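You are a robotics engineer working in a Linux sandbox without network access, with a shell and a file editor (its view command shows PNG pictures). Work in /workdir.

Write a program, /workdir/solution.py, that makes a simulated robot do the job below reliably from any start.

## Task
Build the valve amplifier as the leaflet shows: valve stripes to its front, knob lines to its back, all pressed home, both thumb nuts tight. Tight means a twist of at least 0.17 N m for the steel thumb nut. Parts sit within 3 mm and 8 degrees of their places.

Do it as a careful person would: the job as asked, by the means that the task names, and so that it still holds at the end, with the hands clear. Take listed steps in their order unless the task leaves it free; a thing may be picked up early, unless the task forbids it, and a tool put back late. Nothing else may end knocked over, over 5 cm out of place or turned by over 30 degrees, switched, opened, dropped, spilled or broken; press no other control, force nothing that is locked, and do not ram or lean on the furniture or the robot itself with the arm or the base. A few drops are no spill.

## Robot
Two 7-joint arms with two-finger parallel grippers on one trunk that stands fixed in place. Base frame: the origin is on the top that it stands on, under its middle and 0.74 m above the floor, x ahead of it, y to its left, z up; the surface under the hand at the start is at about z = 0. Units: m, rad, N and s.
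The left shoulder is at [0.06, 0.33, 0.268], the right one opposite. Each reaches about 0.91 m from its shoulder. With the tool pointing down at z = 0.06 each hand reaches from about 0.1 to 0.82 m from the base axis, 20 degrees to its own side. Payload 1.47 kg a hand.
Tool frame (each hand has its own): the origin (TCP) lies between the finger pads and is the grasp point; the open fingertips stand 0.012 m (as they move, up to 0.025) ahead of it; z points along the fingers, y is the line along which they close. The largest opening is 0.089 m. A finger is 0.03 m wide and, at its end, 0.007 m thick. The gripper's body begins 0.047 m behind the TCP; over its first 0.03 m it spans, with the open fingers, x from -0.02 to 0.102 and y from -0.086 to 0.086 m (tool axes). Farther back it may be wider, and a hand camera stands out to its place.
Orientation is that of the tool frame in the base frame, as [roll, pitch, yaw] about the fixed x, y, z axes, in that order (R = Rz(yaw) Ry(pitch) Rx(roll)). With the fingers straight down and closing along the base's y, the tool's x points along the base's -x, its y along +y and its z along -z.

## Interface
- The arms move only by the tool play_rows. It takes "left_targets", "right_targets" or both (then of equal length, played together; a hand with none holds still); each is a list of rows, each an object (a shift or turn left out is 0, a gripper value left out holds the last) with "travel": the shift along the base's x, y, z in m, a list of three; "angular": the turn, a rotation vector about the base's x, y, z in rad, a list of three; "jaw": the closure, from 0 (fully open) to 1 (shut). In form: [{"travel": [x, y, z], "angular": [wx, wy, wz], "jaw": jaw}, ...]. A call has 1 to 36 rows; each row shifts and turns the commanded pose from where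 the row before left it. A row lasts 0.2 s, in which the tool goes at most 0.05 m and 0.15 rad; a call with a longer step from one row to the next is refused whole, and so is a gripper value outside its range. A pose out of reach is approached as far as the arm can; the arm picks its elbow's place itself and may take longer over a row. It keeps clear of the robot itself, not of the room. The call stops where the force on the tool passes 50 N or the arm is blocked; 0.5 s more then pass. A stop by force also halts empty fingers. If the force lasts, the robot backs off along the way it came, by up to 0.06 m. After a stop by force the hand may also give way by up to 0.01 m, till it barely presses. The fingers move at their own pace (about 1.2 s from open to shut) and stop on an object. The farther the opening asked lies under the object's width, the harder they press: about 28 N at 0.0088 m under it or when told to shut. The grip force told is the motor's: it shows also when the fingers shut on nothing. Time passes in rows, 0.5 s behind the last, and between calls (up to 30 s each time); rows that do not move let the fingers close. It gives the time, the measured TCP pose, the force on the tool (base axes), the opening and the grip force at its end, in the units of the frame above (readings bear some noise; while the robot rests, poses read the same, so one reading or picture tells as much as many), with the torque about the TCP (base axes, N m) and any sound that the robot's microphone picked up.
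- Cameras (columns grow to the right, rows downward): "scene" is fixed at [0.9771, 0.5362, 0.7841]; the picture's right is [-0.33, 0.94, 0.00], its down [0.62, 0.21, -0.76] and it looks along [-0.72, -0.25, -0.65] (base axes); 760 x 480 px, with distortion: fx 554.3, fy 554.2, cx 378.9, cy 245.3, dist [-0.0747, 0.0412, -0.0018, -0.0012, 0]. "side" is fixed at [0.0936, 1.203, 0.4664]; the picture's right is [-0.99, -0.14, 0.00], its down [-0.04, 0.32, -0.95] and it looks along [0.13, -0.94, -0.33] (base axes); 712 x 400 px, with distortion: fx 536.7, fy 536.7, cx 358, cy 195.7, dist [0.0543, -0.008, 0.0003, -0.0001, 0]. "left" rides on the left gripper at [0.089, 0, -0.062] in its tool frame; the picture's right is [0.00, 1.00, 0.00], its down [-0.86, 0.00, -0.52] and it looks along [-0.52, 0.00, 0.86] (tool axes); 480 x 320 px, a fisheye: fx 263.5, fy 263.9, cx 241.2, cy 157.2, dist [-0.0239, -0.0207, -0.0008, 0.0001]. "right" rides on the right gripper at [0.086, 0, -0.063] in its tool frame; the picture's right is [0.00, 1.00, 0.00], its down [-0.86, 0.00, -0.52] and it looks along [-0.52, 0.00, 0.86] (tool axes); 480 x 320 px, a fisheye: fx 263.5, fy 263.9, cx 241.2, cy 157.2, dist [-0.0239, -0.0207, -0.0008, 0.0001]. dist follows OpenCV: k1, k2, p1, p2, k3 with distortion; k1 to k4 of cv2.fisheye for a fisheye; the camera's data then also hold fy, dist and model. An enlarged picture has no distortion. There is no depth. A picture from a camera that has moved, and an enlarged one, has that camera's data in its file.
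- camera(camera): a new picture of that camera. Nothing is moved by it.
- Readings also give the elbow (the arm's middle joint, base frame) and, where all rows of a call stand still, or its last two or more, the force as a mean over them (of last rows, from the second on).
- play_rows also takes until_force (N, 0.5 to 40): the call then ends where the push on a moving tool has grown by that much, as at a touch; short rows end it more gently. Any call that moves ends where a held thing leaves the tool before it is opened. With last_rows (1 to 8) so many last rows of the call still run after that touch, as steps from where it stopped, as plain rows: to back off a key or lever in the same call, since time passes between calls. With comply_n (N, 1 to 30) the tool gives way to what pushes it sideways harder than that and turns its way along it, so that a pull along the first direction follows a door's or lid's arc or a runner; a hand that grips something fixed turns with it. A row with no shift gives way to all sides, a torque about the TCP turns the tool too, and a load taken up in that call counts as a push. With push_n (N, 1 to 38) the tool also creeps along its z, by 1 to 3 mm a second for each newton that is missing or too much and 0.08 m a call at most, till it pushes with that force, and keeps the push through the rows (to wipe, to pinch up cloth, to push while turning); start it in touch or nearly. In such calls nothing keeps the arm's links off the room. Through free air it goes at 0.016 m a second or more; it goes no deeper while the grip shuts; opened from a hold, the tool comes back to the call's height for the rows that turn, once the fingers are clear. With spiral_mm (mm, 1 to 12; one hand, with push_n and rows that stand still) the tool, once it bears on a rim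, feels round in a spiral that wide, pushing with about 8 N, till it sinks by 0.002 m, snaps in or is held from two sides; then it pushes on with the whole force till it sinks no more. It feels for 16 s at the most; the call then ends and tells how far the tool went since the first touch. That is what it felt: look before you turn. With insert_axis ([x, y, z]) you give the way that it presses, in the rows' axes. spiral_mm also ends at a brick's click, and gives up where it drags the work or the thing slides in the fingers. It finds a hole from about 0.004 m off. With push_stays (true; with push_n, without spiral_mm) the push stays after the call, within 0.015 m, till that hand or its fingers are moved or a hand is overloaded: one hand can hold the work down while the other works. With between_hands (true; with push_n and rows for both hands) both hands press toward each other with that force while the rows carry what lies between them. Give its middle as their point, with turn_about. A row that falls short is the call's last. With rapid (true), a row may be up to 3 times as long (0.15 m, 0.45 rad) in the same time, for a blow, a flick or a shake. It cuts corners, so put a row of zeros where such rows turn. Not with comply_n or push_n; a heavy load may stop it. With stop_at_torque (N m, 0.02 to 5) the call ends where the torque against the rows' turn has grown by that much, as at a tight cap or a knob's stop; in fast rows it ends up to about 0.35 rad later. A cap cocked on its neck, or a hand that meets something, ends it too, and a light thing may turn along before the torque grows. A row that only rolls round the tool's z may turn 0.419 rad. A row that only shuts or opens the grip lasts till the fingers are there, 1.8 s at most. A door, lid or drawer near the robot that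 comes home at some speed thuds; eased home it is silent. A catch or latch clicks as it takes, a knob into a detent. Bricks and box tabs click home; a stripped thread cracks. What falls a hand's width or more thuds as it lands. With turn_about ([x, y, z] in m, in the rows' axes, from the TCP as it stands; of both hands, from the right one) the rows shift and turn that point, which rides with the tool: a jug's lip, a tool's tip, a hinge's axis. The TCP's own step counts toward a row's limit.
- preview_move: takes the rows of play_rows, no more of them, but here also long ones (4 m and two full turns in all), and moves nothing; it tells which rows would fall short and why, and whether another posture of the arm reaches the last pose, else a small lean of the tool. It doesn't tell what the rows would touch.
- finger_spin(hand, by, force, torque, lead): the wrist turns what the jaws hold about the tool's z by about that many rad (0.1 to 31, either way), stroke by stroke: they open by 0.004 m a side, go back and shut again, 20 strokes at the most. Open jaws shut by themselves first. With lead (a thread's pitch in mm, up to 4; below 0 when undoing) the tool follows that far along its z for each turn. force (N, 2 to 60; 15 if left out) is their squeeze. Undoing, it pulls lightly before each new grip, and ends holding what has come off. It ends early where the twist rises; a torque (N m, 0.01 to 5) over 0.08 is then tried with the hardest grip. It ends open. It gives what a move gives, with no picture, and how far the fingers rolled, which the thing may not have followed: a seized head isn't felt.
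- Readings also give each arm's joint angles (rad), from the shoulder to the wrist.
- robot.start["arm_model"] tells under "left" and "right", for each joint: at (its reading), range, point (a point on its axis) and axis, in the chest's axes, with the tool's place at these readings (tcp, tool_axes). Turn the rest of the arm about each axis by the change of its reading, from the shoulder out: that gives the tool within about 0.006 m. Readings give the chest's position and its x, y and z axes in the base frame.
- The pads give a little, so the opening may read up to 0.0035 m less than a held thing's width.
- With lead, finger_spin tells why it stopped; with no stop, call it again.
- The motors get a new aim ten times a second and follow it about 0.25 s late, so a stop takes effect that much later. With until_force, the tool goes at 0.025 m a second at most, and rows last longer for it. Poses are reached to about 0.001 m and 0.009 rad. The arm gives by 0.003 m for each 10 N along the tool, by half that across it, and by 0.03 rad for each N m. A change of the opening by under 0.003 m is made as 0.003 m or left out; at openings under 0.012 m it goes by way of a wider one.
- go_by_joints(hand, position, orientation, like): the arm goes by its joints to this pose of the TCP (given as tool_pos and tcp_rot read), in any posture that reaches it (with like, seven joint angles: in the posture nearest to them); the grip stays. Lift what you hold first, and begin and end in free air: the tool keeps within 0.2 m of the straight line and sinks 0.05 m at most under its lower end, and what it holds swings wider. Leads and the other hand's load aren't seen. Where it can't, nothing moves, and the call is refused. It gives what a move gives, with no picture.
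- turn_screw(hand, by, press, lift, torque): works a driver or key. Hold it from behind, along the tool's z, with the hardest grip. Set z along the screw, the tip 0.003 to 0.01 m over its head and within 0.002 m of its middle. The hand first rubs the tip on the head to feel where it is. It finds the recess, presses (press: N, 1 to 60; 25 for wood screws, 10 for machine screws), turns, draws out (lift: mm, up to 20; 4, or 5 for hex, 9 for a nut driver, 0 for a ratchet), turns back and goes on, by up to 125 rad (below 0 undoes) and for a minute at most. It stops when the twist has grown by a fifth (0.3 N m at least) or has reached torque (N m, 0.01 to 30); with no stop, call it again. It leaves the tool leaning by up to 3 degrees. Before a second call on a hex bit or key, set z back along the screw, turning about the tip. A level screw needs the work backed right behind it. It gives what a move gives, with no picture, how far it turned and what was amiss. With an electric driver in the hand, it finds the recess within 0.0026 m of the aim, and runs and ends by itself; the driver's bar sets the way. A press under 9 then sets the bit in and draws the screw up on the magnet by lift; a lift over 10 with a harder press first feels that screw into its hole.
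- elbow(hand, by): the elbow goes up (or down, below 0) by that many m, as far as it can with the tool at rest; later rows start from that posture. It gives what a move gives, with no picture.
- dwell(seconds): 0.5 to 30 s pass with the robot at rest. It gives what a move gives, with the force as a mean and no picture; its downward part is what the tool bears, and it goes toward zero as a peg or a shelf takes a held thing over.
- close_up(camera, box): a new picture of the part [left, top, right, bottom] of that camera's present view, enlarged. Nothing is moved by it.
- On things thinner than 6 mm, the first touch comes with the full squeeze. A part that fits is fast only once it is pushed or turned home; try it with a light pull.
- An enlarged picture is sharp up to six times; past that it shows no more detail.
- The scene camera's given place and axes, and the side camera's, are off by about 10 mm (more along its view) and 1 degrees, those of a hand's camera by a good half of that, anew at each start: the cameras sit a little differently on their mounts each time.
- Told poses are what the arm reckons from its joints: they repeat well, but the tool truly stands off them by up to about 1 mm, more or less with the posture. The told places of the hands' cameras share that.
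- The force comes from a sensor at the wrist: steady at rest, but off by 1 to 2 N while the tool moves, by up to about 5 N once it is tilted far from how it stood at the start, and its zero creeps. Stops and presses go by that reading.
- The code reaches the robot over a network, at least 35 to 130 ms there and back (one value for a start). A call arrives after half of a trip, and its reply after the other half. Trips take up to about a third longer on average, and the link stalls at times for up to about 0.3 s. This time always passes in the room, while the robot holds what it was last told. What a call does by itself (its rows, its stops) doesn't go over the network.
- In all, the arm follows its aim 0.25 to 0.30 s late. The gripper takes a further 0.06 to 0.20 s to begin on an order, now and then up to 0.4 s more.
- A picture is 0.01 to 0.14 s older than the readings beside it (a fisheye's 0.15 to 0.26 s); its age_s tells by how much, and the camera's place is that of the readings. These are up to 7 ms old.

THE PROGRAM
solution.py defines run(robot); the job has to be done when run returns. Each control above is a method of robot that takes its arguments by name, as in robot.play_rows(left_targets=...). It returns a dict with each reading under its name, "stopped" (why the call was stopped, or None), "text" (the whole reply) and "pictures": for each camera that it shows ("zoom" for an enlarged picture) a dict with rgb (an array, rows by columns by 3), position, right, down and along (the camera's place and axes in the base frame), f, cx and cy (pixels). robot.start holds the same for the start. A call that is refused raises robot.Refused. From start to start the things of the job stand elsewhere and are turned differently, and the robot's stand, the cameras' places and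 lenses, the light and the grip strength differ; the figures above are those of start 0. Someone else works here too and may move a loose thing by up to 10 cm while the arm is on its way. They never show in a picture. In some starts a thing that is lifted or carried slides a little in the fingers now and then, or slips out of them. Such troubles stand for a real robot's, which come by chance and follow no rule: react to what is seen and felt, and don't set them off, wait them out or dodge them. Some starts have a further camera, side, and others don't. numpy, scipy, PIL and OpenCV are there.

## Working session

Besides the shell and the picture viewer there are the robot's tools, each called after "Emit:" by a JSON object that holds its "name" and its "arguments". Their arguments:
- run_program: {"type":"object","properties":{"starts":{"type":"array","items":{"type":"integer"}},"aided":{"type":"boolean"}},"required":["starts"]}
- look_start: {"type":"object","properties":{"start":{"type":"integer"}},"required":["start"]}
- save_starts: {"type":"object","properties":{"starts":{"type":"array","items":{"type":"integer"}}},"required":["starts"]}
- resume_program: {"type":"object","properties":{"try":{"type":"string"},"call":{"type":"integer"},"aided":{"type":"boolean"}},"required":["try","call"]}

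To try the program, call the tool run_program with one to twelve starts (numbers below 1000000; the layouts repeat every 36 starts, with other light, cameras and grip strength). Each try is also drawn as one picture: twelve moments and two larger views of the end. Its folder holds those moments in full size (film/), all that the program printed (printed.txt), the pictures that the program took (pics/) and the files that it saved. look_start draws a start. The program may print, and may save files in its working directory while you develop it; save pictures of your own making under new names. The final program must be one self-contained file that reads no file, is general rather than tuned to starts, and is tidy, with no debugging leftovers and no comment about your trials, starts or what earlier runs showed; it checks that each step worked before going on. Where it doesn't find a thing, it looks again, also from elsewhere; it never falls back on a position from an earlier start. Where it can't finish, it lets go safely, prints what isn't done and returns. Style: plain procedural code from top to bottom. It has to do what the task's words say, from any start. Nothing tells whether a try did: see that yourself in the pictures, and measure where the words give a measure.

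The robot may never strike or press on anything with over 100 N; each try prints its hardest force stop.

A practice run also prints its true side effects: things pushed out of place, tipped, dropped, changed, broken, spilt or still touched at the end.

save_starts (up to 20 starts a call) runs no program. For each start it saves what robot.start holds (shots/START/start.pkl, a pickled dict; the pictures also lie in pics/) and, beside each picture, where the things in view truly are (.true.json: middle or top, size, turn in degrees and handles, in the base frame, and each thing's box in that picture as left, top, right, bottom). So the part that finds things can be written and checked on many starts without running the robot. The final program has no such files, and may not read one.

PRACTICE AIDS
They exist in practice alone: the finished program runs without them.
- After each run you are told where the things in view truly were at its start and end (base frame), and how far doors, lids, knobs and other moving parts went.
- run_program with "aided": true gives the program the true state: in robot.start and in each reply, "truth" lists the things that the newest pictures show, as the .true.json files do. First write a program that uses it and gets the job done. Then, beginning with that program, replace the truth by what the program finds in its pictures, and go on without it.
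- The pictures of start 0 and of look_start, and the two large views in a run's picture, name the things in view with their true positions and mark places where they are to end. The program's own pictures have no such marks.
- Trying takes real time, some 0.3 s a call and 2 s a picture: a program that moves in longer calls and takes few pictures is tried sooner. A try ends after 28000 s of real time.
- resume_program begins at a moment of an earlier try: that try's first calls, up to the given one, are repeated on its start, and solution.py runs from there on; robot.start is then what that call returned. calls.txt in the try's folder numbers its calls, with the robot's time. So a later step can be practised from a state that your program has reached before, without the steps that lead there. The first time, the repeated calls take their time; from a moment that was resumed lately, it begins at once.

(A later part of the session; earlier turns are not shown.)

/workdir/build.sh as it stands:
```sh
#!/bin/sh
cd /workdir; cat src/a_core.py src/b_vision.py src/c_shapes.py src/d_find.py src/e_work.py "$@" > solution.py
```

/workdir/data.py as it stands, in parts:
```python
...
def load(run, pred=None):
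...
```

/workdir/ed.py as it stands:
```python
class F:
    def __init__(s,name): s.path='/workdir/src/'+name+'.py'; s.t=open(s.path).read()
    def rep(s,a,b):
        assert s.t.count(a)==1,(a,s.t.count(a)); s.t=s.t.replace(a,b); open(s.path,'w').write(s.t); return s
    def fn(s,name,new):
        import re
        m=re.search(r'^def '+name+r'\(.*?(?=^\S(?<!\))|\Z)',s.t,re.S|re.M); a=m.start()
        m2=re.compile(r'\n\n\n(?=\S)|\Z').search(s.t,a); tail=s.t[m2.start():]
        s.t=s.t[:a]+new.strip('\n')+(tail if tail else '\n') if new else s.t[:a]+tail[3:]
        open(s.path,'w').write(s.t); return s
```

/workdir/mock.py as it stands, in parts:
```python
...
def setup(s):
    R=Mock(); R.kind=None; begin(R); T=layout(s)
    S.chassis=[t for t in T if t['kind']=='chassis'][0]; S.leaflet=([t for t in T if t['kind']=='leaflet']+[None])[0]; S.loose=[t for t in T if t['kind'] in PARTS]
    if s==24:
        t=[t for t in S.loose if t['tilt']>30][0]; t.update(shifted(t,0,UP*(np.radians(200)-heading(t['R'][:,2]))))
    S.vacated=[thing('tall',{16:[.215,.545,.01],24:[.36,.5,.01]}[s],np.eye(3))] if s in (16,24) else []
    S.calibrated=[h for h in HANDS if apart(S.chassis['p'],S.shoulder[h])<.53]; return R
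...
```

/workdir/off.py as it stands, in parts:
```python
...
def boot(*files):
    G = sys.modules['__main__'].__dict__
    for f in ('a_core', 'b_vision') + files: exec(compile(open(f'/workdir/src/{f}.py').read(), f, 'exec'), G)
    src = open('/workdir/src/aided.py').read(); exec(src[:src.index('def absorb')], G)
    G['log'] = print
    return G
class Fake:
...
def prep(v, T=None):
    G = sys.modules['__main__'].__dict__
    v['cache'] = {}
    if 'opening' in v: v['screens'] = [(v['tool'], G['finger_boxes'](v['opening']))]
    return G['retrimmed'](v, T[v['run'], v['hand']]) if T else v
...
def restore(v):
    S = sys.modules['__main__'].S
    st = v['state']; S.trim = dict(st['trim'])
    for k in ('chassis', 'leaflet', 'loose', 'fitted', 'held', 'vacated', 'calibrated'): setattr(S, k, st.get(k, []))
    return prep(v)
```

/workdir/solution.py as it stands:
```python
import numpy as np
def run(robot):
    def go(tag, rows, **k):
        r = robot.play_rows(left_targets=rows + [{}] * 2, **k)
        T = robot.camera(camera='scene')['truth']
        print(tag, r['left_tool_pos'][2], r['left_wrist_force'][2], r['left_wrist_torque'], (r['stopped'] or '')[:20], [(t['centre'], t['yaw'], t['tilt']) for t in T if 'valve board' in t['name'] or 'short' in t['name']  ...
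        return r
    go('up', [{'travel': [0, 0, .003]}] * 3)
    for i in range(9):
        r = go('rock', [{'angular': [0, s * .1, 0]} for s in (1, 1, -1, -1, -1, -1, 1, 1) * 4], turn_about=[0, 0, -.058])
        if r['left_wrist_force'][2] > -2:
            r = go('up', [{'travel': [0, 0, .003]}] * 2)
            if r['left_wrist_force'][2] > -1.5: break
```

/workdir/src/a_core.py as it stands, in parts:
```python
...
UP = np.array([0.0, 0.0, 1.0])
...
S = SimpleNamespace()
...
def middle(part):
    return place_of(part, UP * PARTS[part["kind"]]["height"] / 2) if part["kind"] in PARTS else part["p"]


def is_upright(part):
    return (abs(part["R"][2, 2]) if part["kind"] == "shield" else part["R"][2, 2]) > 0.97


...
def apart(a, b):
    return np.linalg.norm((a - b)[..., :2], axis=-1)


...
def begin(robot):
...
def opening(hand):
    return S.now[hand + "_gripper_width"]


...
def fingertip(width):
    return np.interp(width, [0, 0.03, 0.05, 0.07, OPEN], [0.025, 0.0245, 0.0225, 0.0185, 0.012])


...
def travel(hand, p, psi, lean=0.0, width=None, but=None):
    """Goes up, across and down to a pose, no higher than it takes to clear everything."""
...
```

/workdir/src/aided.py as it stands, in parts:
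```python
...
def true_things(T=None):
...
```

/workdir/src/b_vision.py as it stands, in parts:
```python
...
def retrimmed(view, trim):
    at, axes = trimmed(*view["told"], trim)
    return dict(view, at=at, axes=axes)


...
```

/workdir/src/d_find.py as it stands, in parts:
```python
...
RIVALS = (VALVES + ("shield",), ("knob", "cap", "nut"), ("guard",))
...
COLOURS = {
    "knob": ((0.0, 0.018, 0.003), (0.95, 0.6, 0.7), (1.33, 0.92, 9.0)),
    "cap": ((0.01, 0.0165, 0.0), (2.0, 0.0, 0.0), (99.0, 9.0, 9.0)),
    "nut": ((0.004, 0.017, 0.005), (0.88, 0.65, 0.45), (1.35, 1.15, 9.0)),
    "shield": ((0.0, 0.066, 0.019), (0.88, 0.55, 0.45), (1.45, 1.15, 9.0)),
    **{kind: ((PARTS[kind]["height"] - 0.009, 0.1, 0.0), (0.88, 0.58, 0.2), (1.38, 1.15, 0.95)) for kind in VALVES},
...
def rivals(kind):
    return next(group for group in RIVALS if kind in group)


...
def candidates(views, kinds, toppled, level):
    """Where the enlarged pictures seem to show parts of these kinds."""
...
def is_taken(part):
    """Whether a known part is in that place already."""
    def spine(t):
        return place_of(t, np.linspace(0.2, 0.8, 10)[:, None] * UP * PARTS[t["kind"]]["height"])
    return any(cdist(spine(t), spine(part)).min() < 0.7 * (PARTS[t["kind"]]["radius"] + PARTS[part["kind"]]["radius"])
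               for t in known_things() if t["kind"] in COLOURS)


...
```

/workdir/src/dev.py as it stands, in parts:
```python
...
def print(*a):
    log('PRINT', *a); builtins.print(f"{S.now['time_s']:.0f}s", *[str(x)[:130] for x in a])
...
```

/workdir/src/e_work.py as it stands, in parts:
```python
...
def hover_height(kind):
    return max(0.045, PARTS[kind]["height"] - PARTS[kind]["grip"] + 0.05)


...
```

```bash
cd /workdir && cat > e6.py <<'EOF'
from ed import F
e=F('e_work')
e.rep('''    kind = part["kind"]
    travel(hand, p + UP * hover_height(kind), psi, lean, width + 0.02)
    touched =''','''    kind = part["kind"]
    spread = width + (0.02 if is_upright(part) else 0.014)
    travel(hand, p + UP * hover_height(kind), psi, lean, spread)
    touched =''')
e.rep('y * (width / 2 + 0.014), fingertip(opening(hand))]','y * (spread / 2 + 0.004), fingertip(spread)]')
e.rep('load["psi"], lean, load["width"] + 0.018)','load["psi"], lean, load["width"] + 0.014)')
EOF
python e6.py; sed -i 's/np.radians(200)/np.radians(164)/; s/        if not ok: print.*//' mock.py
export OMP_NUM_THREADS=1 OPENBLAS_NUM_THREADS=1; python mock.py 24 16 2>&1 | cut -c1-200 | grep -E 'HOLD|STOP|:.*cannot|=='
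./build.sh src/dev.py; python -m pyflakes solution.py 2>&1 | head; 
cat > r15.py <<'EOF'
from off import *
boot('c_shapes','d_find','e_work')
for run in sys.argv[1:]:
    begin(Fake(run)); A=load(run,lambda d:d['call']<100)
    last=[v for v in A if 'take_stock' in v['stack']][0]; restore(last); S.loose=[t for t in S.loose if t['kind']=='guard']
    V=[retrimmed(prep(v),S.trim[v['hand']]) for v in A if 'overview' in v['stack'] and 'search_for' not in v['stack']]
    TT={}
    for v in V:
        for t in true_things(v['truth']):
            if t['kind'] in COLOURS: TT[tuple(t['p'].round(3))]=t
    TT=list(TT.values()); out=[]
    for kinds,top in ((RIVALS[0],False),(RIVALS[1],False))+tuple(([t['kind']],True) for t in TT if t['tilt']>30):
        t0=time.time(); C=sorted(candidates(V,kinds,top,.004 if top else .007),key=lambda t:-t['score']); s=''; seen=[]
        for c in C:
            if is_taken(c) or any(apart(middle(c),b)<.014 for b in seen): continue
            m=[t for t in TT if t['kind'] in rivals(c['kind']) and apart(middle(t),middle(c))<.014 and not any(t is o for o in S.loose)]
            if m: S.loose.append(m[0]); s+=f" {m[0]['kind']}:{c['score']:.2f}"
            else: seen.append(middle(c)); s+=f" x{c['score']:.2f}"
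            if len(seen)>3: break
        print(run[-2:],'T'*top,s,'%.0fs'%(time.time()-t0))
    print('  left:',[t['kind'] for t in TT if not any(t is o for o in S.loose)])
EOF
(python r15.py 017_start72 017_start74 017_start75 > v/m1.txt 2>&1) & python r15.py 017_start77 017_start78 017_start88 > v/m2.txt 2>&1; wait; cat v/m1.txt v/m2.txt
```

```text
== 24
  HOLD lean 0.0 w 0.0293 mid [-0.025  0.     0.01 ] stand 104.0 0.3s 
  HOLD lean 0.0 w 0.0293 mid [-0.025  0.     0.01 ] stand 104.0 0.3s l:tall -37/0.00 PUT [ 0.34 -0.03  0.02] 54/0.00 0.6s
  HOLD lean -0.48 w 0.0293 mid [-0.009 -0.     0.021] stand 0.0 2.5s 
  HOLD lean -0.6 w 0.0293 mid [ 0.003 -0.     0.016] stand 0.0 2.3s l:tall -123/-0.60 PUT [0.36 0.5  0.01] -92/0.99 0.4s
== 16
  HOLD lean -0.34 w 0.0293 mid [0.025 0.    0.006] stand 101.6 0.2s 
  HOLD lean -0.34 w 0.0293 mid [0.025 0.    0.006] stand 101.6 0.2s l:tall 26/-0.34 PUT [ 0.26 -0.05  0.02] 90/-0.34 0.5s
  HOLD lean -0.48 w 0.0293 mid [ 0.012 -0.     0.01 ] stand 0.0 1.6s 
  HOLD lean -0.48 w 0.0293 mid [ 0.012 -0.     0.01 ] stand 0.0 1.6s l:tall 87/-0.48 PUT [0.36 0.5  0.01] 103/1.11 0.4s
python3.13: No module named pyflakes
72   shield:1.43 short:1.26 shield:1.25 tall:1.23 tall:1.17 short:1.11 fat:1.03 x0.80 x0.72 x0.65 x0.60 7s
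72   knob:1.40 nut:1.31 knob:1.27 nut:1.23 knob:1.22 cap:1.04 x0.82 x0.81 x0.75 x0.75 3s
  left: []
74   short:1.43 shield:1.42 tall:1.30 tall:1.24 fat:1.18 short:1.11 x1.05 x0.96 x0.77 x0.75 7s
74   nut:1.55 knob:1.42 knob:1.30 nut:1.24 knob:1.21 cap:1.18 x1.05 x0.82 x0.80 x0.79 3s
74 T  shield:1.25 x1.05 x0.86 x0.80 x0.70 12s
  left: []
75   shield:1.45 short:1.44 shield:1.43 fat:1.35 tall:1.19 short:1.16 tall:1.12 x1.01 x0.74 x0.71 x0.61 7s
75   knob:1.41 cap:1.28 knob:1.27 nut:1.25 nut:1.17 knob:1.14 x0.80 x0.68 x0.67 x0.66 3s
  left: []
77   short:1.53 shield:1.34 short:1.23 tall:1.19 fat:1.17 tall:0.99 x0.81 x0.78 x0.66 x0.62 8s
77   knob:1.66 knob:1.47 knob:1.42 nut:1.25 cap:1.24 nut:1.22 x0.93 x0.75 x0.70 x0.65 5s
77 T  shield:1.46 x0.93 x0.70 x0.70 x0.68 18s
  left: []
78   shield:1.32 short:1.25 tall:1.21 shield:1.17 short:1.15 tall:1.08 fat:1.02 x0.89 x0.76 x0.66 x0.60 6s
78   knob:1.38 nut:1.33 knob:1.30 knob:1.19 cap:1.13 nut:1.11 x0.78 x0.76 x0.70 x0.67 3s
  left: []
88   shield:1.49 shield:1.35 tall:1.29 short:1.13 fat:1.13 short:0.98 x0.80 x0.74 x0.74 x0.65 6s
88   knob:1.48 nut:1.37 nut:1.35 x1.30 cap:1.26 knob:1.21 knob:1.17 x0.81 x0.67 x0.61 3s
88 T  x0.91 x0.75 x0.70 x0.66 22s
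  left: ['tall']
```

```bash
cd /workdir && cat > lint.py <<'EOF'
import symtable,builtins,sys,re
src=open('/workdir/solution.py').read(); top=symtable.symtable(src,'s','exec')
G={s.get_name() for s in top.get_symbols() if s.is_assigned() or s.is_imported() or s.is_namespace()}; used=set()
def walk(t):
    for s in t.get_symbols():
        if s.is_global() and s.is_referenced():
            used.add(s.get_name())
            if s.get_name() not in G and not hasattr(builtins,s.get_name()): print('UNDEFINED',s.get_name(),'in',t.get_name())
        if t.get_type()=='function' and s.is_local() and s.get_name() in G and not s.is_parameter() and '-v' in sys.argv: print('shadow',s.get_name(),'in',t.get_name())
    for c in t.get_children(): walk(c)
walk(top); print('unused:',sorted(G-used-{'run'}))
print('long lines:',[i+1 for i,l in enumerate(src.split('\n')) if len(l)>120][:40])
EOF
./build.sh && python lint.py -v; ./build.sh src/dev.py; python -c "import solution"
```

```text
shadow line in genexpr
shadow z in column
shadow r in column
shadow kind in build_hulls
shadow box in build_hulls
shadow x in build_hulls
shadow kind in known_things
shadow local in clearance
shadow r in project
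shadow z in lathe
shadow r in lathe
shadow z in outline
shadow r in outline
shadow x in refine
shadow x in solve_trim
shadow z in solve_trim
shadow x in misfit
shadow x in chassis_edges
shadow x in guard_edges
shadow shape in best_places
shadow x in genexpr
shadow kind in candidates
shadow x in aliases
shadow box in overview
shadow kind in confirmed
shadow x in calibrate
shadow kind in recognise
shadow shape in recognise
shadow kind in genexpr
shadow kind in survey
shadow kind in close_look
shadow kind in examine
shadow kind in change_side
shadow kind in choose_grasp
shadow kind in pick_upright
shadow kind in take
shadow kind in inspect_load
shadow kind in release_pose
shadow kind in ways_to_release
shadow kind in toppled_holds
shadow x in toppled_holds
shadow kind in choose_toppled_hold
shadow kind in put_down
shadow kind in can_be_fitted
shadow kind in lower_onto
shadow kind in press_home
shadow kind in fit_load
unused: ['lathe', 'millimetres']
long lines: [456, 883, 939, 1423, 1645]
```

Emit:
{"name": "run_program", "arguments": {"starts": [124,96,82,91,113,87,93,111,114,106,98,85], "aided": true}}

```text
start 124: the program ran to its end; ended at 542 s after 293 calls; force stops 0; side effects: none; picture: runs/021_start124/film.png
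truly, at the start (base frame, m): amplifier chassis middle [0.262, 0.2, 0.085], turned -106.0 degrees; valve shield middle [0.524, 0.623, 0.033], turned -1.0 degrees; valve shield middle [0.456, 0.513, 0.042], turned 161.0 degrees; valve guard middle [0.317, -0.159, 0.031], turned 1.0 degrees; short valve middle [0.215, 0.455, 0.047], turned -65.0 degrees; short valve middle [0.29, 0.545, 0.047], turned -120.0 degrees; tall valve middle [0.251, 0.529, 0.024], turned -20.0 degrees; tall valve middle [0.36, 0.5, 0.055], turned -105.0 degrees; fat valve middle [0.29, 0.455, 0.058], turned -55.0 degrees; cream knob middle [0.214, -0.027, 0.018], turned -59.0 degrees; cream knob middle [0.232, -0.107, 0.018], turned 1.0 degrees; cream knob middle [0.294, -0.025, 0.018], turned -129.0 degrees; red lamp cap middle [0.295, -0.085, 0.018], turned -89.0 degrees; steel thumb nut middle [0.413, -0.022, 0.018], turned -89.0 degrees; steel thumb nut middle [0.395, -0.089, 0.018], turned -88.0 degrees; yellow synth plug middle [0.27, 0.726, 0.007], turned -90.0 degrees
truly, at the end (base frame, m): amplifier chassis middle [0.262, 0.2, 0.085], turned -106.0 degrees; valve shield middle [0.277, 0.25, 0.085], turned -51.0 degrees; valve shield middle [0.291, 0.299, 0.085], turned 131.0 degrees; valve guard middle [0.317, -0.159, 0.031], turned 1.0 degrees; short valve middle [0.291, 0.299, 0.09], turned -106.0 degrees; short valve middle [0.277, 0.25, 0.09], turned -105.0 degrees; tall valve middle [0.251, 0.529, 0.024], turned -19.0 degrees; tall valve middle [0.262, 0.2, 0.098], turned -107.0 degrees; fat valve middle [0.29, 0.455, 0.058], turned -55.0 degrees; cream knob middle [0.217, 0.267, 0.064], turned -103.0 degrees; cream knob middle [0.203, 0.216, 0.064], turned -103.0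 degrees; cream knob middle [0.232, 0.318, 0.064], turned -109.0 degrees; red lamp cap middle [0.181, 0.142, 0.064], turned -91.0 degrees; steel thumb nut middle [0.413, -0.022, 0.018], turned -89.0 degrees; steel thumb nut middle [0.395, -0.089, 0.018], turned -88.0 degrees; yellow synth plug middle [0.27, 0.726, 0.007], turned -90.0 degrees
510s second tall valve: something is in the way of the fingers at the tall
513s second tall valve: the hand cannot get round the tall as it lies
515s second tall valve: the hand cannot get round the tall as it lies
517s second tall valve: the hand cannot get round the tall as it lies
518s second tall valve: the hand cannot get round the tall as it lies
520s second tall valve: the hand cannot get round the tall as it lies
522s second tall valve: the hand cannot get round the tall as it lies
524s second tall valve: the hand cannot get round the tall as it lies
526s second tall valve: the hand cannot get round the tall as it lies
527s second tall valve: the hand cannot get round the tall as it lies
529s second tall valve: the hand cannot get round the tall as it lies
531s second tall valve: the hand cannot get round the tall as it lies
532s second tall valve: the hand cannot get round the tall as it lies
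534s second tall valve: the hand cannot get round the tall as it lies
536s second tall valve: the hand cannot get round the tall as it lies
538s second tall valve: the hand cannot get round the tall as it lies
540s Stopped: the second tall valve would not go on
542s Not done: second tall valve, fat valve, valve guard, left thumb nut, right thumb nut

start 96: the program ran to its end; ended at 1152 s after 462 calls; force stops 0; side effects: none; picture: runs/021_start96/film.png
truly, at the start (base frame, m): amplifier chassis middle [0.282, 0.205, 0.085], turned -91.0 degrees; valve shield middle [0.454, 0.519, 0.042], turned -104.0 degrees; valve shield middle [0.56, 0.459, 0.033], turned 164.0 degrees; valve guard middle [0.32, -0.165, 0.031], turned 0.0 degrees; short valve middle [0.215, 0.455, 0.047], turned -65.0 degrees; short valve middle [0.29, 0.545, 0.047], turned -120.0 degrees; tall valve middle [0.215, 0.545, 0.055], turned -80.0 degrees; tall valve middle [0.364, 0.46, 0.025], turned 164.0 degrees; fat valve middle [0.29, 0.455, 0.058], turned -55.0 degrees; cream knob middle [0.22, -0.03, 0.018], turned -60.0 degrees; cream knob middle [0.206, -0.089, 0.018], turned 120.0 degrees; cream knob middle [0.3, -0.03, 0.018], turned -130.0 degrees; red lamp cap middle [0.3, -0.09, 0.018], turned -90.0 degrees; steel thumb nut middle [0.42, -0.03, 0.018], turned -90.0 degrees; steel thumb nut middle [0.425, -0.074, 0.018], turned 24.0 degrees; knob board middle [0.32, -0.105, 0.013], turned -90.0 degrees
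truly, at the end (base frame, m): amplifier chassis middle [0.282, 0.205, 0.085], turned -91.0 degrees; valve shield middle [0.283, 0.309, 0.085], turned -134.0 degrees; valve shield middle [0.282, 0.258, 0.085], turned 135.0 degrees; valve guard middle [0.282, 0.204, 0.161], turned 89.0 degrees; short valve middle [0.284, 0.309, 0.09], turned -92.0 degrees; short valve middle [0.283, 0.257, 0.09], turned -90.0 degrees; tall valve middle [0.282, 0.205, 0.098], turned -92.0 degrees; tall valve middle [0.28, 0.153, 0.098], turned -91.0 degrees; fat valve middle [0.279, 0.101, 0.101], turned -92.0 degrees; cream knob middle [0.222, 0.312, 0.064], turned -94.0 degrees; cream knob middle [0.22, 0.206, 0.064], turned -95.0 degrees; cream knob middle [0.221, 0.259, 0.064], turned -93.0 degrees; red lamp cap middle [0.218, 0.129, 0.064], turned -80.0 degrees; steel thumb nut middle [0.285, 0.35, 0.166], turned -53.0 degrees; steel thumb nut middle [0.278, 0.06, 0.166], turned -2.0 degrees; yellow synth plug middle [0.27, 0.727, 0.007], turned -90.0 degrees
155s GAIN knob: the knob is not where it was
499s second tall valve: something is in the way of the fingers at the tall
556s second tall valve: the tall has swung in the fingers
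588s second tall valve: the tall is not where it was
1152s The amplifier is built.

start 82: the program ran to its end; ended at 992 s after 394 calls; force stops 0; side effects: none; picture: runs/021_start82/film.png
truly, at the start (base frame, m): amplifier chassis middle [0.315, 0.212, 0.085], turned -89.0 degrees; valve shield middle [0.426, 0.357, 0.02], turned 2.0 degrees; valve shield middle [0.434, 0.572, 0.042], turned 50.0 degrees; valve guard middle [0.37, -0.165, 0.031], turned 0.0 degrees; short valve middle [0.265, 0.455, 0.047], turned -65.0 degrees; short valve middle [0.34, 0.545, 0.047], turned -120.0 degrees; tall valve middle [0.265, 0.545, 0.055], turned -80.0 degrees; tall valve middle [0.41, 0.5, 0.055], turned -105.0 degrees; fat valve middle [0.34, 0.455, 0.058], turned -55.0 degrees; cream knob middle [0.27, -0.03, 0.018], turned -60.0 degrees; cream knob middle [0.285, -0.09, 0.018], turned -170.0 degrees; cream knob middle [0.35, -0.03, 0.018], turned -130.0 degrees; red lamp cap middle [0.35, -0.09, 0.018], turned -90.0 degrees; steel thumb nut middle [0.47, -0.03, 0.018], turned -90.0 degrees; steel thumb nut middle [0.47, -0.09, 0.018], turned -90.0 degrees; knob board middle [0.37, -0.105, 0.013], turned -90.0 degrees
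truly, at the end (base frame, m): amplifier chassis middle [0.314, 0.212, 0.085], turned -89.0 degrees; valve shield middle [0.314, 0.265, 0.085], turned 175.0 degrees; valve shield middle [0.313, 0.316, 0.085], turned 9.0 degrees; valve guard middle [0.315, 0.213, 0.161], turned 92.0 degrees; short valve middle [0.312, 0.316, 0.09], turned -88.0 degrees; short valve middle [0.313, 0.264, 0.09], turned -88.0 degrees; tall valve middle [0.316, 0.16, 0.098], turned -90.0 degrees; tall valve middle [0.314, 0.212, 0.098], turned -88.0 degrees; fat valve middle [0.317, 0.108, 0.101], turned -89.0 degrees; cream knob middle [0.251, 0.263, 0.064], turned -86.0 degrees; cream knob middle [0.252, 0.21, 0.064], turned -85.0 degrees; cream knob middle [0.25, 0.316, 0.064], turned -86.0 degrees; red lamp cap middle [0.254, 0.133, 0.064], turned -80.0 degrees; steel thumb nut middle [0.311, 0.357, 0.166], turned -63.0 degrees; steel thumb nut middle [0.318, 0.067, 0.166], turned -109.0 degrees; yellow synth plug middle [0.32, 0.727, 0.007], turned -90.0 degrees
992s The amplifier is built.

start 91: the program ran to its end; ended at 971 s after 381 calls; force stops 0; side effects: none; picture: runs/021_start91/film.png
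truly, at the start (base frame, m): amplifier chassis middle [0.273, 0.222, 0.085], turned -92.0 degrees; valve shield middle [0.343, 0.569, 0.042], turned -65.0 degrees; valve shield middle [0.455, 0.16, 0.033], turned -153.0 degrees; valve guard middle [0.32, -0.165, 0.031], turned 0.0 degrees; short valve middle [0.215, 0.455, 0.047], turned -65.0 degrees; short valve middle [0.283, 0.562, 0.048], turned 68.0 degrees; tall valve middle [0.215, 0.545, 0.055], turned -80.0 degrees; tall valve middle [0.36, 0.5, 0.055], turned -105.0 degrees; fat valve middle [0.29, 0.455, 0.058], turned -55.0 degrees; cream knob middle [0.22, -0.03, 0.018], turned -60.0 degrees; cream knob middle [0.235, -0.107, 0.018], turned 55.0 degrees; cream knob middle [0.3, -0.03, 0.018], turned -130.0 degrees; red lamp cap middle [0.3, -0.09, 0.018], turned -90.0 degrees; steel thumb nut middle [0.42, -0.03, 0.018], turned -90.0 degrees; steel thumb nut middle [0.436, -0.103, 0.018], turned -2.0 degrees; amplifier leaflet middle [0.611, 0.176, 0.133], turned -91.0 degrees
truly, at the end (base frame, m): amplifier chassis middle [0.273, 0.222, 0.085], turned -92.0 degrees; valve shield middle [0.276, 0.273, 0.085], turned -116.0 degrees; valve shield middle [0.277, 0.325, 0.085], turned -128.0 degrees; valve guard middle [0.273, 0.222, 0.161], turned 87.0 degrees; short valve middle [0.277, 0.326, 0.09], turned -92.0 degrees; short valve middle [0.275, 0.274, 0.09], turned -90.0 degrees; tall valve middle [0.27, 0.17, 0.098], turned -94.0 degrees; tall valve middle [0.273, 0.222, 0.098], turned -93.0 degrees; fat valve middle [0.268, 0.118, 0.101], turned -93.0 degrees; cream knob middle [0.213, 0.277, 0.064], turned -89.0 degrees; cream knob middle [0.211, 0.224, 0.064], turned -90.0 degrees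; cream knob middle [0.215, 0.33, 0.064], turned -93.0 degrees; red lamp cap middle [0.207, 0.147, 0.064], turned -84.0 degrees; steel thumb nut middle [0.279, 0.367, 0.166], turned -64.0 degrees; steel thumb nut middle [0.266, 0.077, 0.166], turned -24.0 degrees; yellow synth plug middle [0.27, 0.726, 0.007], turned -90.0 degrees
310s first short valve: the short does not show between the fingers
970s The amplifier is built.

start 113: the program ran to its end; ended at 1073 s after 425 calls; force stops 0; side effects: none; picture: runs/021_start113/film.png
truly, at the start (base frame, m): amplifier chassis middle [0.331, -0.06, 0.085], turned -80.0 degrees; valve shield middle [0.458, 0.129, 0.02], turned -175.0 degrees; valve shield middle [0.602, 0.374, 0.033], turned 12.0 degrees; valve guard middle [0.367, -0.414, 0.031], turned 1.0 degrees; short valve middle [0.261, 0.22, 0.047], turned -64.0 degrees; short valve middle [0.334, 0.312, 0.047], turned -119.0 degrees; tall valve middle [0.259, 0.31, 0.055], turned -79.0 degrees; tall valve middle [0.405, 0.268, 0.055], turned -104.0 degrees; fat valve middle [0.336, 0.222, 0.058], turned -54.0 degrees; cream knob middle [0.278, -0.293, 0.018], turned -64.0 degrees; cream knob middle [0.283, -0.344, 0.018], turned -156.0 degrees; cream knob middle [0.345, -0.28, 0.018], turned -129.0 degrees; red lamp cap middle [0.346, -0.34, 0.018], turned -89.0 degrees; steel thumb nut middle [0.465, -0.277, 0.018], turned -89.0 degrees; steel thumb nut middle [0.466, -0.337, 0.018], turned -89.0 degrees; amplifier leaflet middle [0.635, -0.026, 0.133], turned -90.0 degrees
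truly, at the end (base frame, m): amplifier chassis middle [0.331, -0.06, 0.085], turned -80.0 degrees; valve shield middle [0.323, -0.009, 0.085], turned -27.0 degrees; valve shield middle [0.313, 0.041, 0.085], turned -43.0 degrees; valve guard middle [0.331, -0.059, 0.161], turned 100.0 degrees; short valve middle [0.313, 0.042, 0.09], turned -80.0 degrees; short valve middle [0.322, -0.009, 0.09], turned -79.0 degrees; tall valve middle [0.339, -0.111, 0.098], turned -81.0 degrees; tall valve middle [0.331, -0.06, 0.098], turned -80.0 degrees; fat valve middle [0.348, -0.163, 0.101], turned -81.0 degrees; cream knob middle [0.261, -0.019, 0.064], turned -77.0 degrees; cream knob middle [0.27, -0.071, 0.064], turned -78.0 degrees; cream knob middle [0.252, 0.033, 0.064], turned -77.0 degrees; red lamp cap middle [0.283, -0.147, 0.064], turned -49.0 degrees; steel thumb nut middle [0.306, 0.083, 0.166], turned -61.0 degrees; steel thumb nut middle [0.355, -0.203, 0.166], turned -90.0 degrees; white synth plug middle [0.32, -0.623, 0.007], turned -90.0 degrees
494s second shield: the shield is not where it was
1074s The amplifier is built.

start 87: the program ran to its end; ended at 38 s after 26 calls; force stops 0; side effects: none; picture: runs/021_start87/film.png
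truly, at the start (base frame, m): amplifier chassis middle [0.35, -0.036, 0.085], turned -96.0 degrees; valve shield middle [0.49, 0.263, 0.042], turned -99.0 degrees; valve shield middle [0.169, 0.051, 0.033], turned 88.0 degrees; valve guard middle [0.37, -0.415, 0.031], turned 0.0 degrees; short valve middle [0.265, 0.205, 0.047], turned -65.0 degrees; short valve middle [0.34, 0.295, 0.047], turned -120.0 degrees; tall valve middle [0.265, 0.295, 0.055], turned -80.0 degrees; tall valve middle [0.41, 0.25, 0.055], turned -105.0 degrees; fat valve middle [0.34, 0.205, 0.058], turned -55.0 degrees; cream knob middle [0.281, -0.284, 0.018], turned 133.0 degrees; cream knob middle [0.27, -0.34, 0.018], turned -110.0 degrees; cream knob middle [0.35, -0.28, 0.018], turned -130.0 degrees; red lamp cap middle [0.35, -0.34, 0.018], turned -90.0 degrees; steel thumb nut middle [0.47, -0.28, 0.018], turned -90.0 degrees; steel thumb nut middle [0.47, -0.34, 0.018], turned -90.0 degrees; knob board middle [0.37, -0.355, 0.013], turned -90.0 degrees
truly, at the end (base frame, m): amplifier chassis middle [0.35, -0.036, 0.085], turned -96.0 degrees; valve shield middle [0.49, 0.263, 0.042], turned -99.0 degrees; valve shield middle [0.169, 0.051, 0.033], turned 88.0 degrees; valve guard middle [0.37, -0.415, 0.031], turned 0.0 degrees; short valve middle [0.265, 0.205, 0.047], turned -65.0 degrees; short valve middle [0.34, 0.295, 0.047], turned -120.0 degrees; tall valve middle [0.265, 0.295, 0.055], turned -80.0 degrees; tall valve middle [0.41, 0.25, 0.055], turned -105.0 degrees; fat valve middle [0.34, 0.205, 0.058], turned -55.0 degrees; cream knob middle [0.281, -0.284, 0.018], turned 133.0 degrees; cream knob middle [0.27, -0.34, 0.018], turned -110.0 degrees; cream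 knob middle [0.35, -0.28, 0.018], turned -130.0 degrees; red lamp cap middle [0.35, -0.34, 0.018], turned -90.0 degrees; steel thumb nut middle [0.47, -0.28, 0.018], turned -90.0 degrees; steel thumb nut middle [0.47, -0.34, 0.018], turned -90.0 degrees; white synth plug middle [0.32, -0.623, 0.007], turned -90.0 degrees
33s Stopped: no hand gets a view of that place
38s Not done: GAIN knob, TONE knob, VOLUME knob, lamp cap, first short valve, second short valve, first shield, second shield, first t

start 93: the program ran to its end; ended at 1032 s after 408 calls; force stops 0; side effects: none; picture: runs/021_start93/film.png
truly, at the start (base frame, m): amplifier chassis middle [0.285, 0.194, 0.085], turned -101.0 degrees; valve shield middle [0.513, 0.613, 0.019], turned -59.0 degrees; valve shield middle [0.363, 0.667, 0.023], turned 2.0 degrees; valve guard middle [0.32, -0.165, 0.031], turned 0.0 degrees; short valve middle [0.215, 0.455, 0.047], turned -65.0 degrees; short valve middle [0.29, 0.545, 0.047], turned -120.0 degrees; tall valve middle [0.215, 0.545, 0.055], turned -80.0 degrees; tall valve middle [0.36, 0.5, 0.055], turned -105.0 degrees; fat valve middle [0.29, 0.455, 0.058], turned -55.0 degrees; cream knob middle [0.22, -0.03, 0.018], turned -60.0 degrees; cream knob middle [0.22, -0.09, 0.018], turned -110.0 degrees; cream knob middle [0.3, -0.03, 0.018], turned -130.0 degrees; red lamp cap middle [0.3, -0.09, 0.018], turned -90.0 degrees; steel thumb nut middle [0.42, -0.03, 0.018], turned -90.0 degrees; steel thumb nut middle [0.42, -0.09, 0.018], turned -90.0 degrees; amplifier leaflet middle [0.597, 0.182, 0.133], turned -88.0 degrees
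truly, at the end (base frame, m): amplifier chassis middle [0.285, 0.194, 0.085], turned -101.0 degrees; valve shield middle [0.305, 0.295, 0.085], turned 95.0 degrees; valve shield middle [0.295, 0.245, 0.085], turned 56.0 degrees; valve guard middle [0.285, 0.193, 0.161], turned 78.0 degrees; short valve middle [0.305, 0.296, 0.09], turned -101.0 degrees; short valve middle [0.295, 0.245, 0.09], turned -101.0 degrees; tall valve middle [0.274, 0.143, 0.098], turned -102.0 degrees; tall valve middle [0.285, 0.194, 0.098], turned -102.0 degrees; fat valve middle [0.264, 0.092, 0.101], turned -101.0 degrees; cream knob middle [0.234, 0.257, 0.064], turned -100.0 degrees; cream knob middle [0.224, 0.205, 0.064], turned -100.0 degrees; cream knob middle [0.244, 0.309, 0.064], turned -101.0 degrees; red lamp cap middle [0.209, 0.129, 0.064], turned -79.0 degrees; steel thumb nut middle [0.313, 0.336, 0.166], turned -61.0 degrees; steel thumb nut middle [0.256, 0.052, 0.166], turned -123.0 degrees; yellow synth plug middle [0.27, 0.726, 0.007], turned -90.0 degrees
1032s The amplifier is built.

start 111: the program ran to its end; ended at 81 s after 47 calls; force stops 0; side effects: none; picture: runs/021_start111/film.png
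truly, at the start (base frame, m): amplifier chassis middle [0.314, 0.19, 0.085], turned -81.0 degrees; valve shield middle [0.462, 0.575, 0.042], turned -76.0 degrees; valve shield middle [0.439, 0.427, 0.042], turned -114.0 degrees; valve guard middle [0.37, -0.165, 0.031], turned 0.0 degrees; short valve middle [0.265, 0.455, 0.047], turned -65.0 degrees; short valve middle [0.34, 0.545, 0.047], turned -120.0 degrees; tall valve middle [0.265, 0.545, 0.055], turned -80.0 degrees; tall valve middle [0.41, 0.5, 0.055], turned -105.0 degrees; fat valve middle [0.34, 0.455, 0.058], turned -55.0 degrees; cream knob middle [0.27, -0.03, 0.018], turned -60.0 degrees; cream knob middle [0.252, -0.11, 0.018], turned 14.0 degrees; cream knob middle [0.35, -0.03, 0.018], turned -130.0 degrees; red lamp cap middle [0.35, -0.09, 0.018], turned -90.0 degrees; steel thumb nut middle [0.47, -0.03, 0.018], turned -90.0 degrees; steel thumb nut middle [0.47, -0.09, 0.018], turned -90.0 degrees; valve board middle [0.37, 0.5, 0.011], turned -90.0 degrees
truly, at the end (base frame, m): amplifier chassis middle [0.314, 0.19, 0.085], turned -81.0 degrees; valve shield middle [0.462, 0.575, 0.042], turned -76.0 degrees; valve shield middle [0.439, 0.427, 0.042], turned -114.0 degrees; valve guard middle [0.37, -0.165, 0.031], turned 0.0 degrees; short valve middle [0.265, 0.455, 0.047], turned -65.0 degrees; short valve middle [0.34, 0.545, 0.047], turned -120.0 degrees; tall valve middle [0.265, 0.545, 0.055], turned -80.0 degrees; tall valve middle [0.41, 0.5, 0.055], turned -105.0 degrees; fat valve middle [0.34, 0.455, 0.058], turned -55.0 degrees; cream knob middle [0.27, -0.03, 0.018], turned -60.0 degrees; cream knob middle [0.252, -0.11, 0.018], turned 14.0 degrees; cream knob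 middle [0.35, -0.03, 0.018], turned -130.0 degrees; red lamp cap middle [0.35, -0.09, 0.018], turned -90.0 degrees; steel thumb nut middle [0.47, -0.03, 0.018], turned -90.0 degrees; steel thumb nut middle [0.47, -0.09, 0.018], turned -90.0 degrees; yellow synth plug middle [0.32, 0.727, 0.007], turned -90.0 degrees
77s Stopped: the chassis is nowhere to be seen
81s Not done: GAIN knob, TONE knob, VOLUME knob, lamp cap, first short valve, second short valve, first shield, second shield, first t

start 114: the program ran to its end; ended at 918 s after 364 calls; force stops 0; side effects: none; picture: runs/021_start114/film.png
truly, at the start (base frame, m): amplifier chassis middle [0.292, 0.198, 0.085], turned -107.0 degrees; valve shield middle [0.348, 0.624, 0.033], turned -177.0 degrees; valve shield middle [0.492, 0.515, 0.033], turned -46.0 degrees; valve guard middle [0.32, -0.165, 0.031], turned 0.0 degrees; short valve middle [0.215, 0.455, 0.047], turned -65.0 degrees; short valve middle [0.29, 0.545, 0.047], turned -120.0 degrees; tall valve middle [0.215, 0.545, 0.055], turned -80.0 degrees; tall valve middle [0.36, 0.5, 0.055], turned -105.0 degrees; fat valve middle [0.29, 0.455, 0.058], turned -55.0 degrees; cream knob middle [0.206, -0.033, 0.018], turned 67.0 degrees; cream knob middle [0.22, -0.09, 0.018], turned -110.0 degrees; cream knob middle [0.3, -0.03, 0.018], turned -130.0 degrees; red lamp cap middle [0.3, -0.09, 0.018], turned -90.0 degrees; steel thumb nut middle [0.42, -0.03, 0.018], turned -90.0 degrees; steel thumb nut middle [0.42, -0.09, 0.018], turned -90.0 degrees; amplifier leaflet middle [0.615, 0.209, 0.133], turned -90.0 degrees
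truly, at the end (base frame, m): amplifier chassis middle [0.292, 0.198, 0.085], turned -107.0 degrees; valve shield middle [0.308, 0.247, 0.085], turned 123.0 degrees; valve shield middle [0.325, 0.297, 0.085], turned -76.0 degrees; valve guard middle [0.293, 0.198, 0.161], turned 72.0 degrees; short valve middle [0.324, 0.297, 0.09], turned -107.0 degrees; short valve middle [0.308, 0.247, 0.09], turned -108.0 degrees; tall valve middle [0.277, 0.148, 0.098], turned -108.0 degrees; tall valve middle [0.292, 0.198, 0.098], turned -108.0 degrees; fat valve middle [0.261, 0.099, 0.101], turned -107.0 degrees; cream knob middle [0.249, 0.266, 0.064], turned -110.0 degrees; cream knob middle [0.233, 0.216, 0.064], turned -109.0 degrees; cream knob middle [0.265, 0.317, 0.064], turned -109.0 degrees; red lamp cap middle [0.21, 0.142, 0.064], turned -80.0 degrees; steel thumb nut middle [0.336, 0.336, 0.166], turned -63.0 degrees; steel thumb nut middle [0.249, 0.06, 0.166], turned -135.0 degrees; yellow synth plug middle [0.27, 0.727, 0.007], turned -90.0 degrees
918s The amplifier is built.

start 106: the program ran to its end; ended at 1046 s after 401 calls; force stops 0; side effects: none; picture: runs/021_start106/film.png
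truly, at the start (base frame, m): amplifier chassis middle [0.259, 0.195, 0.085], turned -91.0 degrees; valve shield middle [0.446, 0.458, 0.042], turned 45.0 degrees; valve shield middle [0.466, 0.345, 0.019], turned 4.0 degrees; valve guard middle [0.32, -0.165, 0.031], turned 0.0 degrees; short valve middle [0.21, 0.441, 0.047], turned -66.0 degrees; short valve middle [0.286, 0.531, 0.047], turned -121.0 degrees; tall valve middle [0.211, 0.531, 0.055], turned -81.0 degrees; tall valve middle [0.355, 0.485, 0.055], turned -106.0 degrees; fat valve middle [0.285, 0.441, 0.058], turned -56.0 degrees; cream knob middle [0.239, -0.033, 0.018], turned 137.0 degrees; cream knob middle [0.22, -0.09, 0.018], turned -110.0 degrees; cream knob middle [0.3, -0.03, 0.018], turned -130.0 degrees; red lamp cap middle [0.3, -0.09, 0.018], turned -90.0 degrees; steel thumb nut middle [0.436, -0.031, 0.018], turned 37.0 degrees; steel thumb nut middle [0.42, -0.09, 0.018], turned -90.0 degrees; valve board middle [0.315, 0.485, 0.011], turned -91.0 degrees
truly, at the end (base frame, m): amplifier chassis middle [0.259, 0.195, 0.085], turned -91.0 degrees; valve shield middle [0.26, 0.299, 0.085], turned 15.0 degrees; valve shield middle [0.26, 0.246, 0.085], turned -66.0 degrees; valve guard middle [0.259, 0.196, 0.161], turned 89.0 degrees; short valve middle [0.26, 0.299, 0.09], turned -89.0 degrees; short valve middle [0.26, 0.247, 0.09], turned -91.0 degrees; tall valve middle [0.258, 0.143, 0.098], turned -91.0 degrees; tall valve middle [0.259, 0.195, 0.098], turned -92.0 degrees; fat valve middle [0.258, 0.091, 0.101], turned -91.0 degrees; cream knob middle [0.198, 0.301, 0.064], turned -91.0 degrees; cream knob middle [0.197, 0.195, 0.064], turned -88.0 degrees; cream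 knob middle [0.198, 0.248, 0.064], turned -89.0 degrees; red lamp cap middle [0.196, 0.118, 0.064], turned -90.0 degrees; steel thumb nut middle [0.261, 0.34, 0.166], turned 53.0 degrees; steel thumb nut middle [0.257, 0.05, 0.166], turned -126.0 degrees; yellow synth plug middle [0.27, 0.726, 0.007], turned -90.0 degrees
1046s The amplifier is built.

start 98: the program ran to its end; ended at 889 s after 345 calls; force stops 0; side effects: none; picture: runs/021_start98/film.png
truly, at the start (base frame, m): amplifier chassis middle [0.261, 0.216, 0.085], turned -90.0 degrees; valve shield middle [0.523, 0.482, 0.033], turned 21.0 degrees; valve shield middle [0.444, 0.263, 0.033], turned -62.0 degrees; valve guard middle [0.307, -0.173, 0.031], turned -3.0 degrees; short valve middle [0.215, 0.455, 0.047], turned -65.0 degrees; short valve middle [0.29, 0.545, 0.047], turned -120.0 degrees; tall valve middle [0.215, 0.545, 0.055], turned -80.0 degrees; tall valve middle [0.36, 0.5, 0.055], turned -105.0 degrees; fat valve middle [0.29, 0.455, 0.058], turned -55.0 degrees; cream knob middle [0.214, -0.033, 0.018], turned -63.0 degrees; cream knob middle [0.211, -0.093, 0.018], turned -113.0 degrees; cream knob middle [0.294, -0.037, 0.018], turned -133.0 degrees; red lamp cap middle [0.291, -0.097, 0.018], turned -93.0 degrees; steel thumb nut middle [0.414, -0.043, 0.018], turned -93.0 degrees; steel thumb nut middle [0.411, -0.103, 0.018], turned -93.0 degrees; valve board middle [0.32, 0.5, 0.011], turned -90.0 degrees
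truly, at the end (base frame, m): amplifier chassis middle [0.261, 0.216, 0.085], turned -90.0 degrees; valve shield middle [0.262, 0.268, 0.085], turned -9.0 degrees; valve shield middle [0.26, 0.321, 0.085], turned -52.0 degrees; valve guard middle [0.261, 0.216, 0.161], turned 90.0 degrees; short valve middle [0.261, 0.32, 0.09], turned -91.0 degrees; short valve middle [0.261, 0.268, 0.09], turned -90.0 degrees; tall valve middle [0.262, 0.164, 0.098], turned -92.0 degrees; tall valve middle [0.261, 0.216, 0.098], turned -91.0 degrees; fat valve middle [0.262, 0.112, 0.101], turned -90.0 degrees; cream knob middle [0.199, 0.321, 0.064], turned -92.0 degrees; cream knob middle [0.199, 0.215, 0.064], turned -94.0 degrees; cream knob middle [0.199, 0.268, 0.064], turned -93.0 degrees; red lamp cap middle [0.2, 0.138, 0.064], turned -84.0 degrees; steel thumb nut middle [0.261, 0.361, 0.166], turned -54.0 degrees; steel thumb nut middle [0.262, 0.071, 0.166], turned -109.0 degrees; yellow synth plug middle [0.27, 0.726, 0.007], turned -90.0 degrees
889s The amplifier is built.

start 85: the program ran to its end; ended at 1045 s after 506 calls; force stops 0; side effects: none; picture: runs/021_start85/film.png
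truly, at the start (base frame, m): amplifier chassis middle [0.276, 0.207, 0.085], turned -88.0 degrees; valve shield middle [0.6, 0.514, 0.033], turned 91.0 degrees; valve shield middle [0.427, 0.273, 0.033], turned 126.0 degrees; valve guard middle [0.309, -0.167, 0.031], turned -2.0 degrees; short valve middle [0.215, 0.455, 0.047], turned -65.0 degrees; short valve middle [0.29, 0.545, 0.047], turned -120.0 degrees; tall valve middle [0.215, 0.545, 0.055], turned -80.0 degrees; tall valve middle [0.36, 0.5, 0.055], turned -105.0 degrees; fat valve middle [0.29, 0.455, 0.058], turned -55.0 degrees; cream knob middle [0.214, -0.029, 0.018], turned -62.0 degrees; cream knob middle [0.212, -0.089, 0.018], turned -112.0 degrees; cream knob middle [0.294, -0.031, 0.018], turned -132.0 degrees; red lamp cap middle [0.292, -0.091, 0.018], turned -92.0 degrees; steel thumb nut middle [0.428, -0.048, 0.018], turned -154.0 degrees; steel thumb nut middle [0.412, -0.096, 0.018], turned -92.0 degrees; amplifier leaflet middle [0.589, 0.215, 0.133], turned -90.0 degrees
truly, at the end (base frame, m): amplifier chassis middle [0.276, 0.207, 0.085], turned -88.0 degrees; valve shield middle [0.273, 0.261, 0.085], turned 52.0 degrees; valve shield middle [0.272, 0.313, 0.085], turned -152.0 degrees; valve guard middle [0.276, 0.207, 0.161], turned 92.0 degrees; short valve middle [0.271, 0.311, 0.09], turned -86.0 degrees; short valve middle [0.274, 0.259, 0.09], turned -87.0 degrees; tall valve middle [0.278, 0.155, 0.098], turned -88.0 degrees; tall valve middle [0.276, 0.207, 0.098], turned -88.0 degrees; fat valve middle [0.28, 0.104, 0.101], turned -88.0 degrees; cream knob middle [0.212, 0.257, 0.064], turned -86.0 degrees; cream knob middle [0.214, 0.204, 0.064], turned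 -85.0 degrees; cream knob middle [0.209, 0.31, 0.064], turned -88.0 degrees; red lamp cap middle [0.217, 0.127, 0.064], turned -80.0 degrees; steel thumb nut middle [0.27, 0.352, 0.166], turned -96.0 degrees; steel thumb nut middle [0.526, -0.246, 0.013], turned 109.0 degrees; yellow synth plug middle [0.27, 0.727, 0.007], turned -90.0 degrees
322s first shield: something is in the way of the fingers at the shield
328s first shield: the shield is not where it was
758s right thumb nut: the left hand could not go on: stopped in row 6 (left hand): the held thing left the tool; the commanded pose is 
790s Setback: the left hand could not go on: out of reach
791s Setback: the left hand could not go on: out of reach
1005s right thumb nut: the nut does not come loose
1015s right thumb nut: the hand cannot get round the nut as it lies
1020s right thumb nut: the hand cannot get round the nut as it lies
1022s right thumb nut: the hand cannot get round the nut as it lies
1024s right thumb nut: the hand cannot get round the nut as it lies
1026s right thumb nut: the hand cannot get round the nut as it lies
1028s right thumb nut: the hand cannot get round the nut as it lies
1030s right thumb nut: the hand cannot get round the nut as it lies
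1031s right thumb nut: the hand cannot get round the nut as it lies
1033s right thumb nut: the hand cannot get round the nut as it lies
1035s right thumb nut: the hand cannot get round the nut as it lies
1036s right thumb nut: the hand cannot get round the nut as it lies
1038s right thumb nut: the hand cannot get round the nut as it lies
1039s right thumb nut: the hand cannot get round the nut as it lies
1041s Stopped: the right thumb nut would not go on
1045s Not done: right thumb nut
```

```bash
cd /workdir
grep -hE 'CONFIRMED|PRINT|CALIB' runs/021_start111/log.txt runs/021_start87/log.txt | cut -c1-220; tail -4 runs/021_start87/log.txt | cut -c1-200; for r in runs/021_*; do echo $r $(tail -1 $r/log.txt); done
```

```text
[37s c26] CONFIRMED nothing guess 0.16
[37s c27] CONFIRMED nothing guess 0.15
[42s c29] CONFIRMED nothing guess 0.13
[72s c43] CONFIRMED nothing guess 0.16
[72s c44] CONFIRMED nothing guess 0.15
[77s c46] CONFIRMED nothing guess 0.13
[77s c46] PRINT Stopped: the chassis is nowhere to be seen
[81s c47] PRINT Not done: GAIN knob, TONE knob, VOLUME knob, lamp cap, first short valve, second short valve, first shield, second shield, first tall valve, second tall valve, fat valve, valve guard, left thumb nut, righ
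[33s c25] CONFIRMED nothing guess 0.31
[33s c25] PRINT Stopped: no hand gets a view of that place
[38s c26] PRINT Not done: GAIN knob, TONE knob, VOLUME knob, lamp cap, first short valve, second short valve, first shield, second shield, first tall valve, second tall valve, fat valve, valve guard, left thumb nut, righ
[33s c25] PRINT Stopped: no hand gets a view of that place
[38s c26]  . park/swing l [0.1093, 0.7272, 0.328] F [0.2, 0.0, 0.1] w 0.0 q3,7 -0.04 0.012 
[38s c26] PRINT Not done: GAIN knob, TONE knob, VOLUME knob, lamp cap, first short valve, second short valve, first shield, second shield, first tall valve, second tall valve, fat valve, valve guard, 
[38s c26] END cpu 8.5423 real 95.8385
runs/021_start106 [1046s c401] END cpu 106.895 real 2586.184
runs/021_start111 [81s c47] END cpu 21.501 real 207.8509
runs/021_start113 [1074s c425] END cpu 127.3243 real 2525.2955
runs/021_start114 [918s c364] END cpu 76.2898 real 2310.9089
runs/021_start124 [542s c293] END cpu 106.5603 real 1320.7644
runs/021_start82 [992s c394] END cpu 108.2769 real 2395.7532
runs/021_start85 [1045s c506] END cpu 164.1562 real 2577.1893
runs/021_start87 [38s c26] END cpu 8.5423 real 95.8385
runs/021_start91 [970s c381] END cpu 94.0283 real 2335.6467
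runs/021_start93 [1032s c408] END cpu 114.6267 real 2451.7385
runs/021_start96 [1152s c462] END cpu 144.2475 real 2698.1392
runs/021_start98 [889s c345] END cpu 75.6666 real 2125.2363
```

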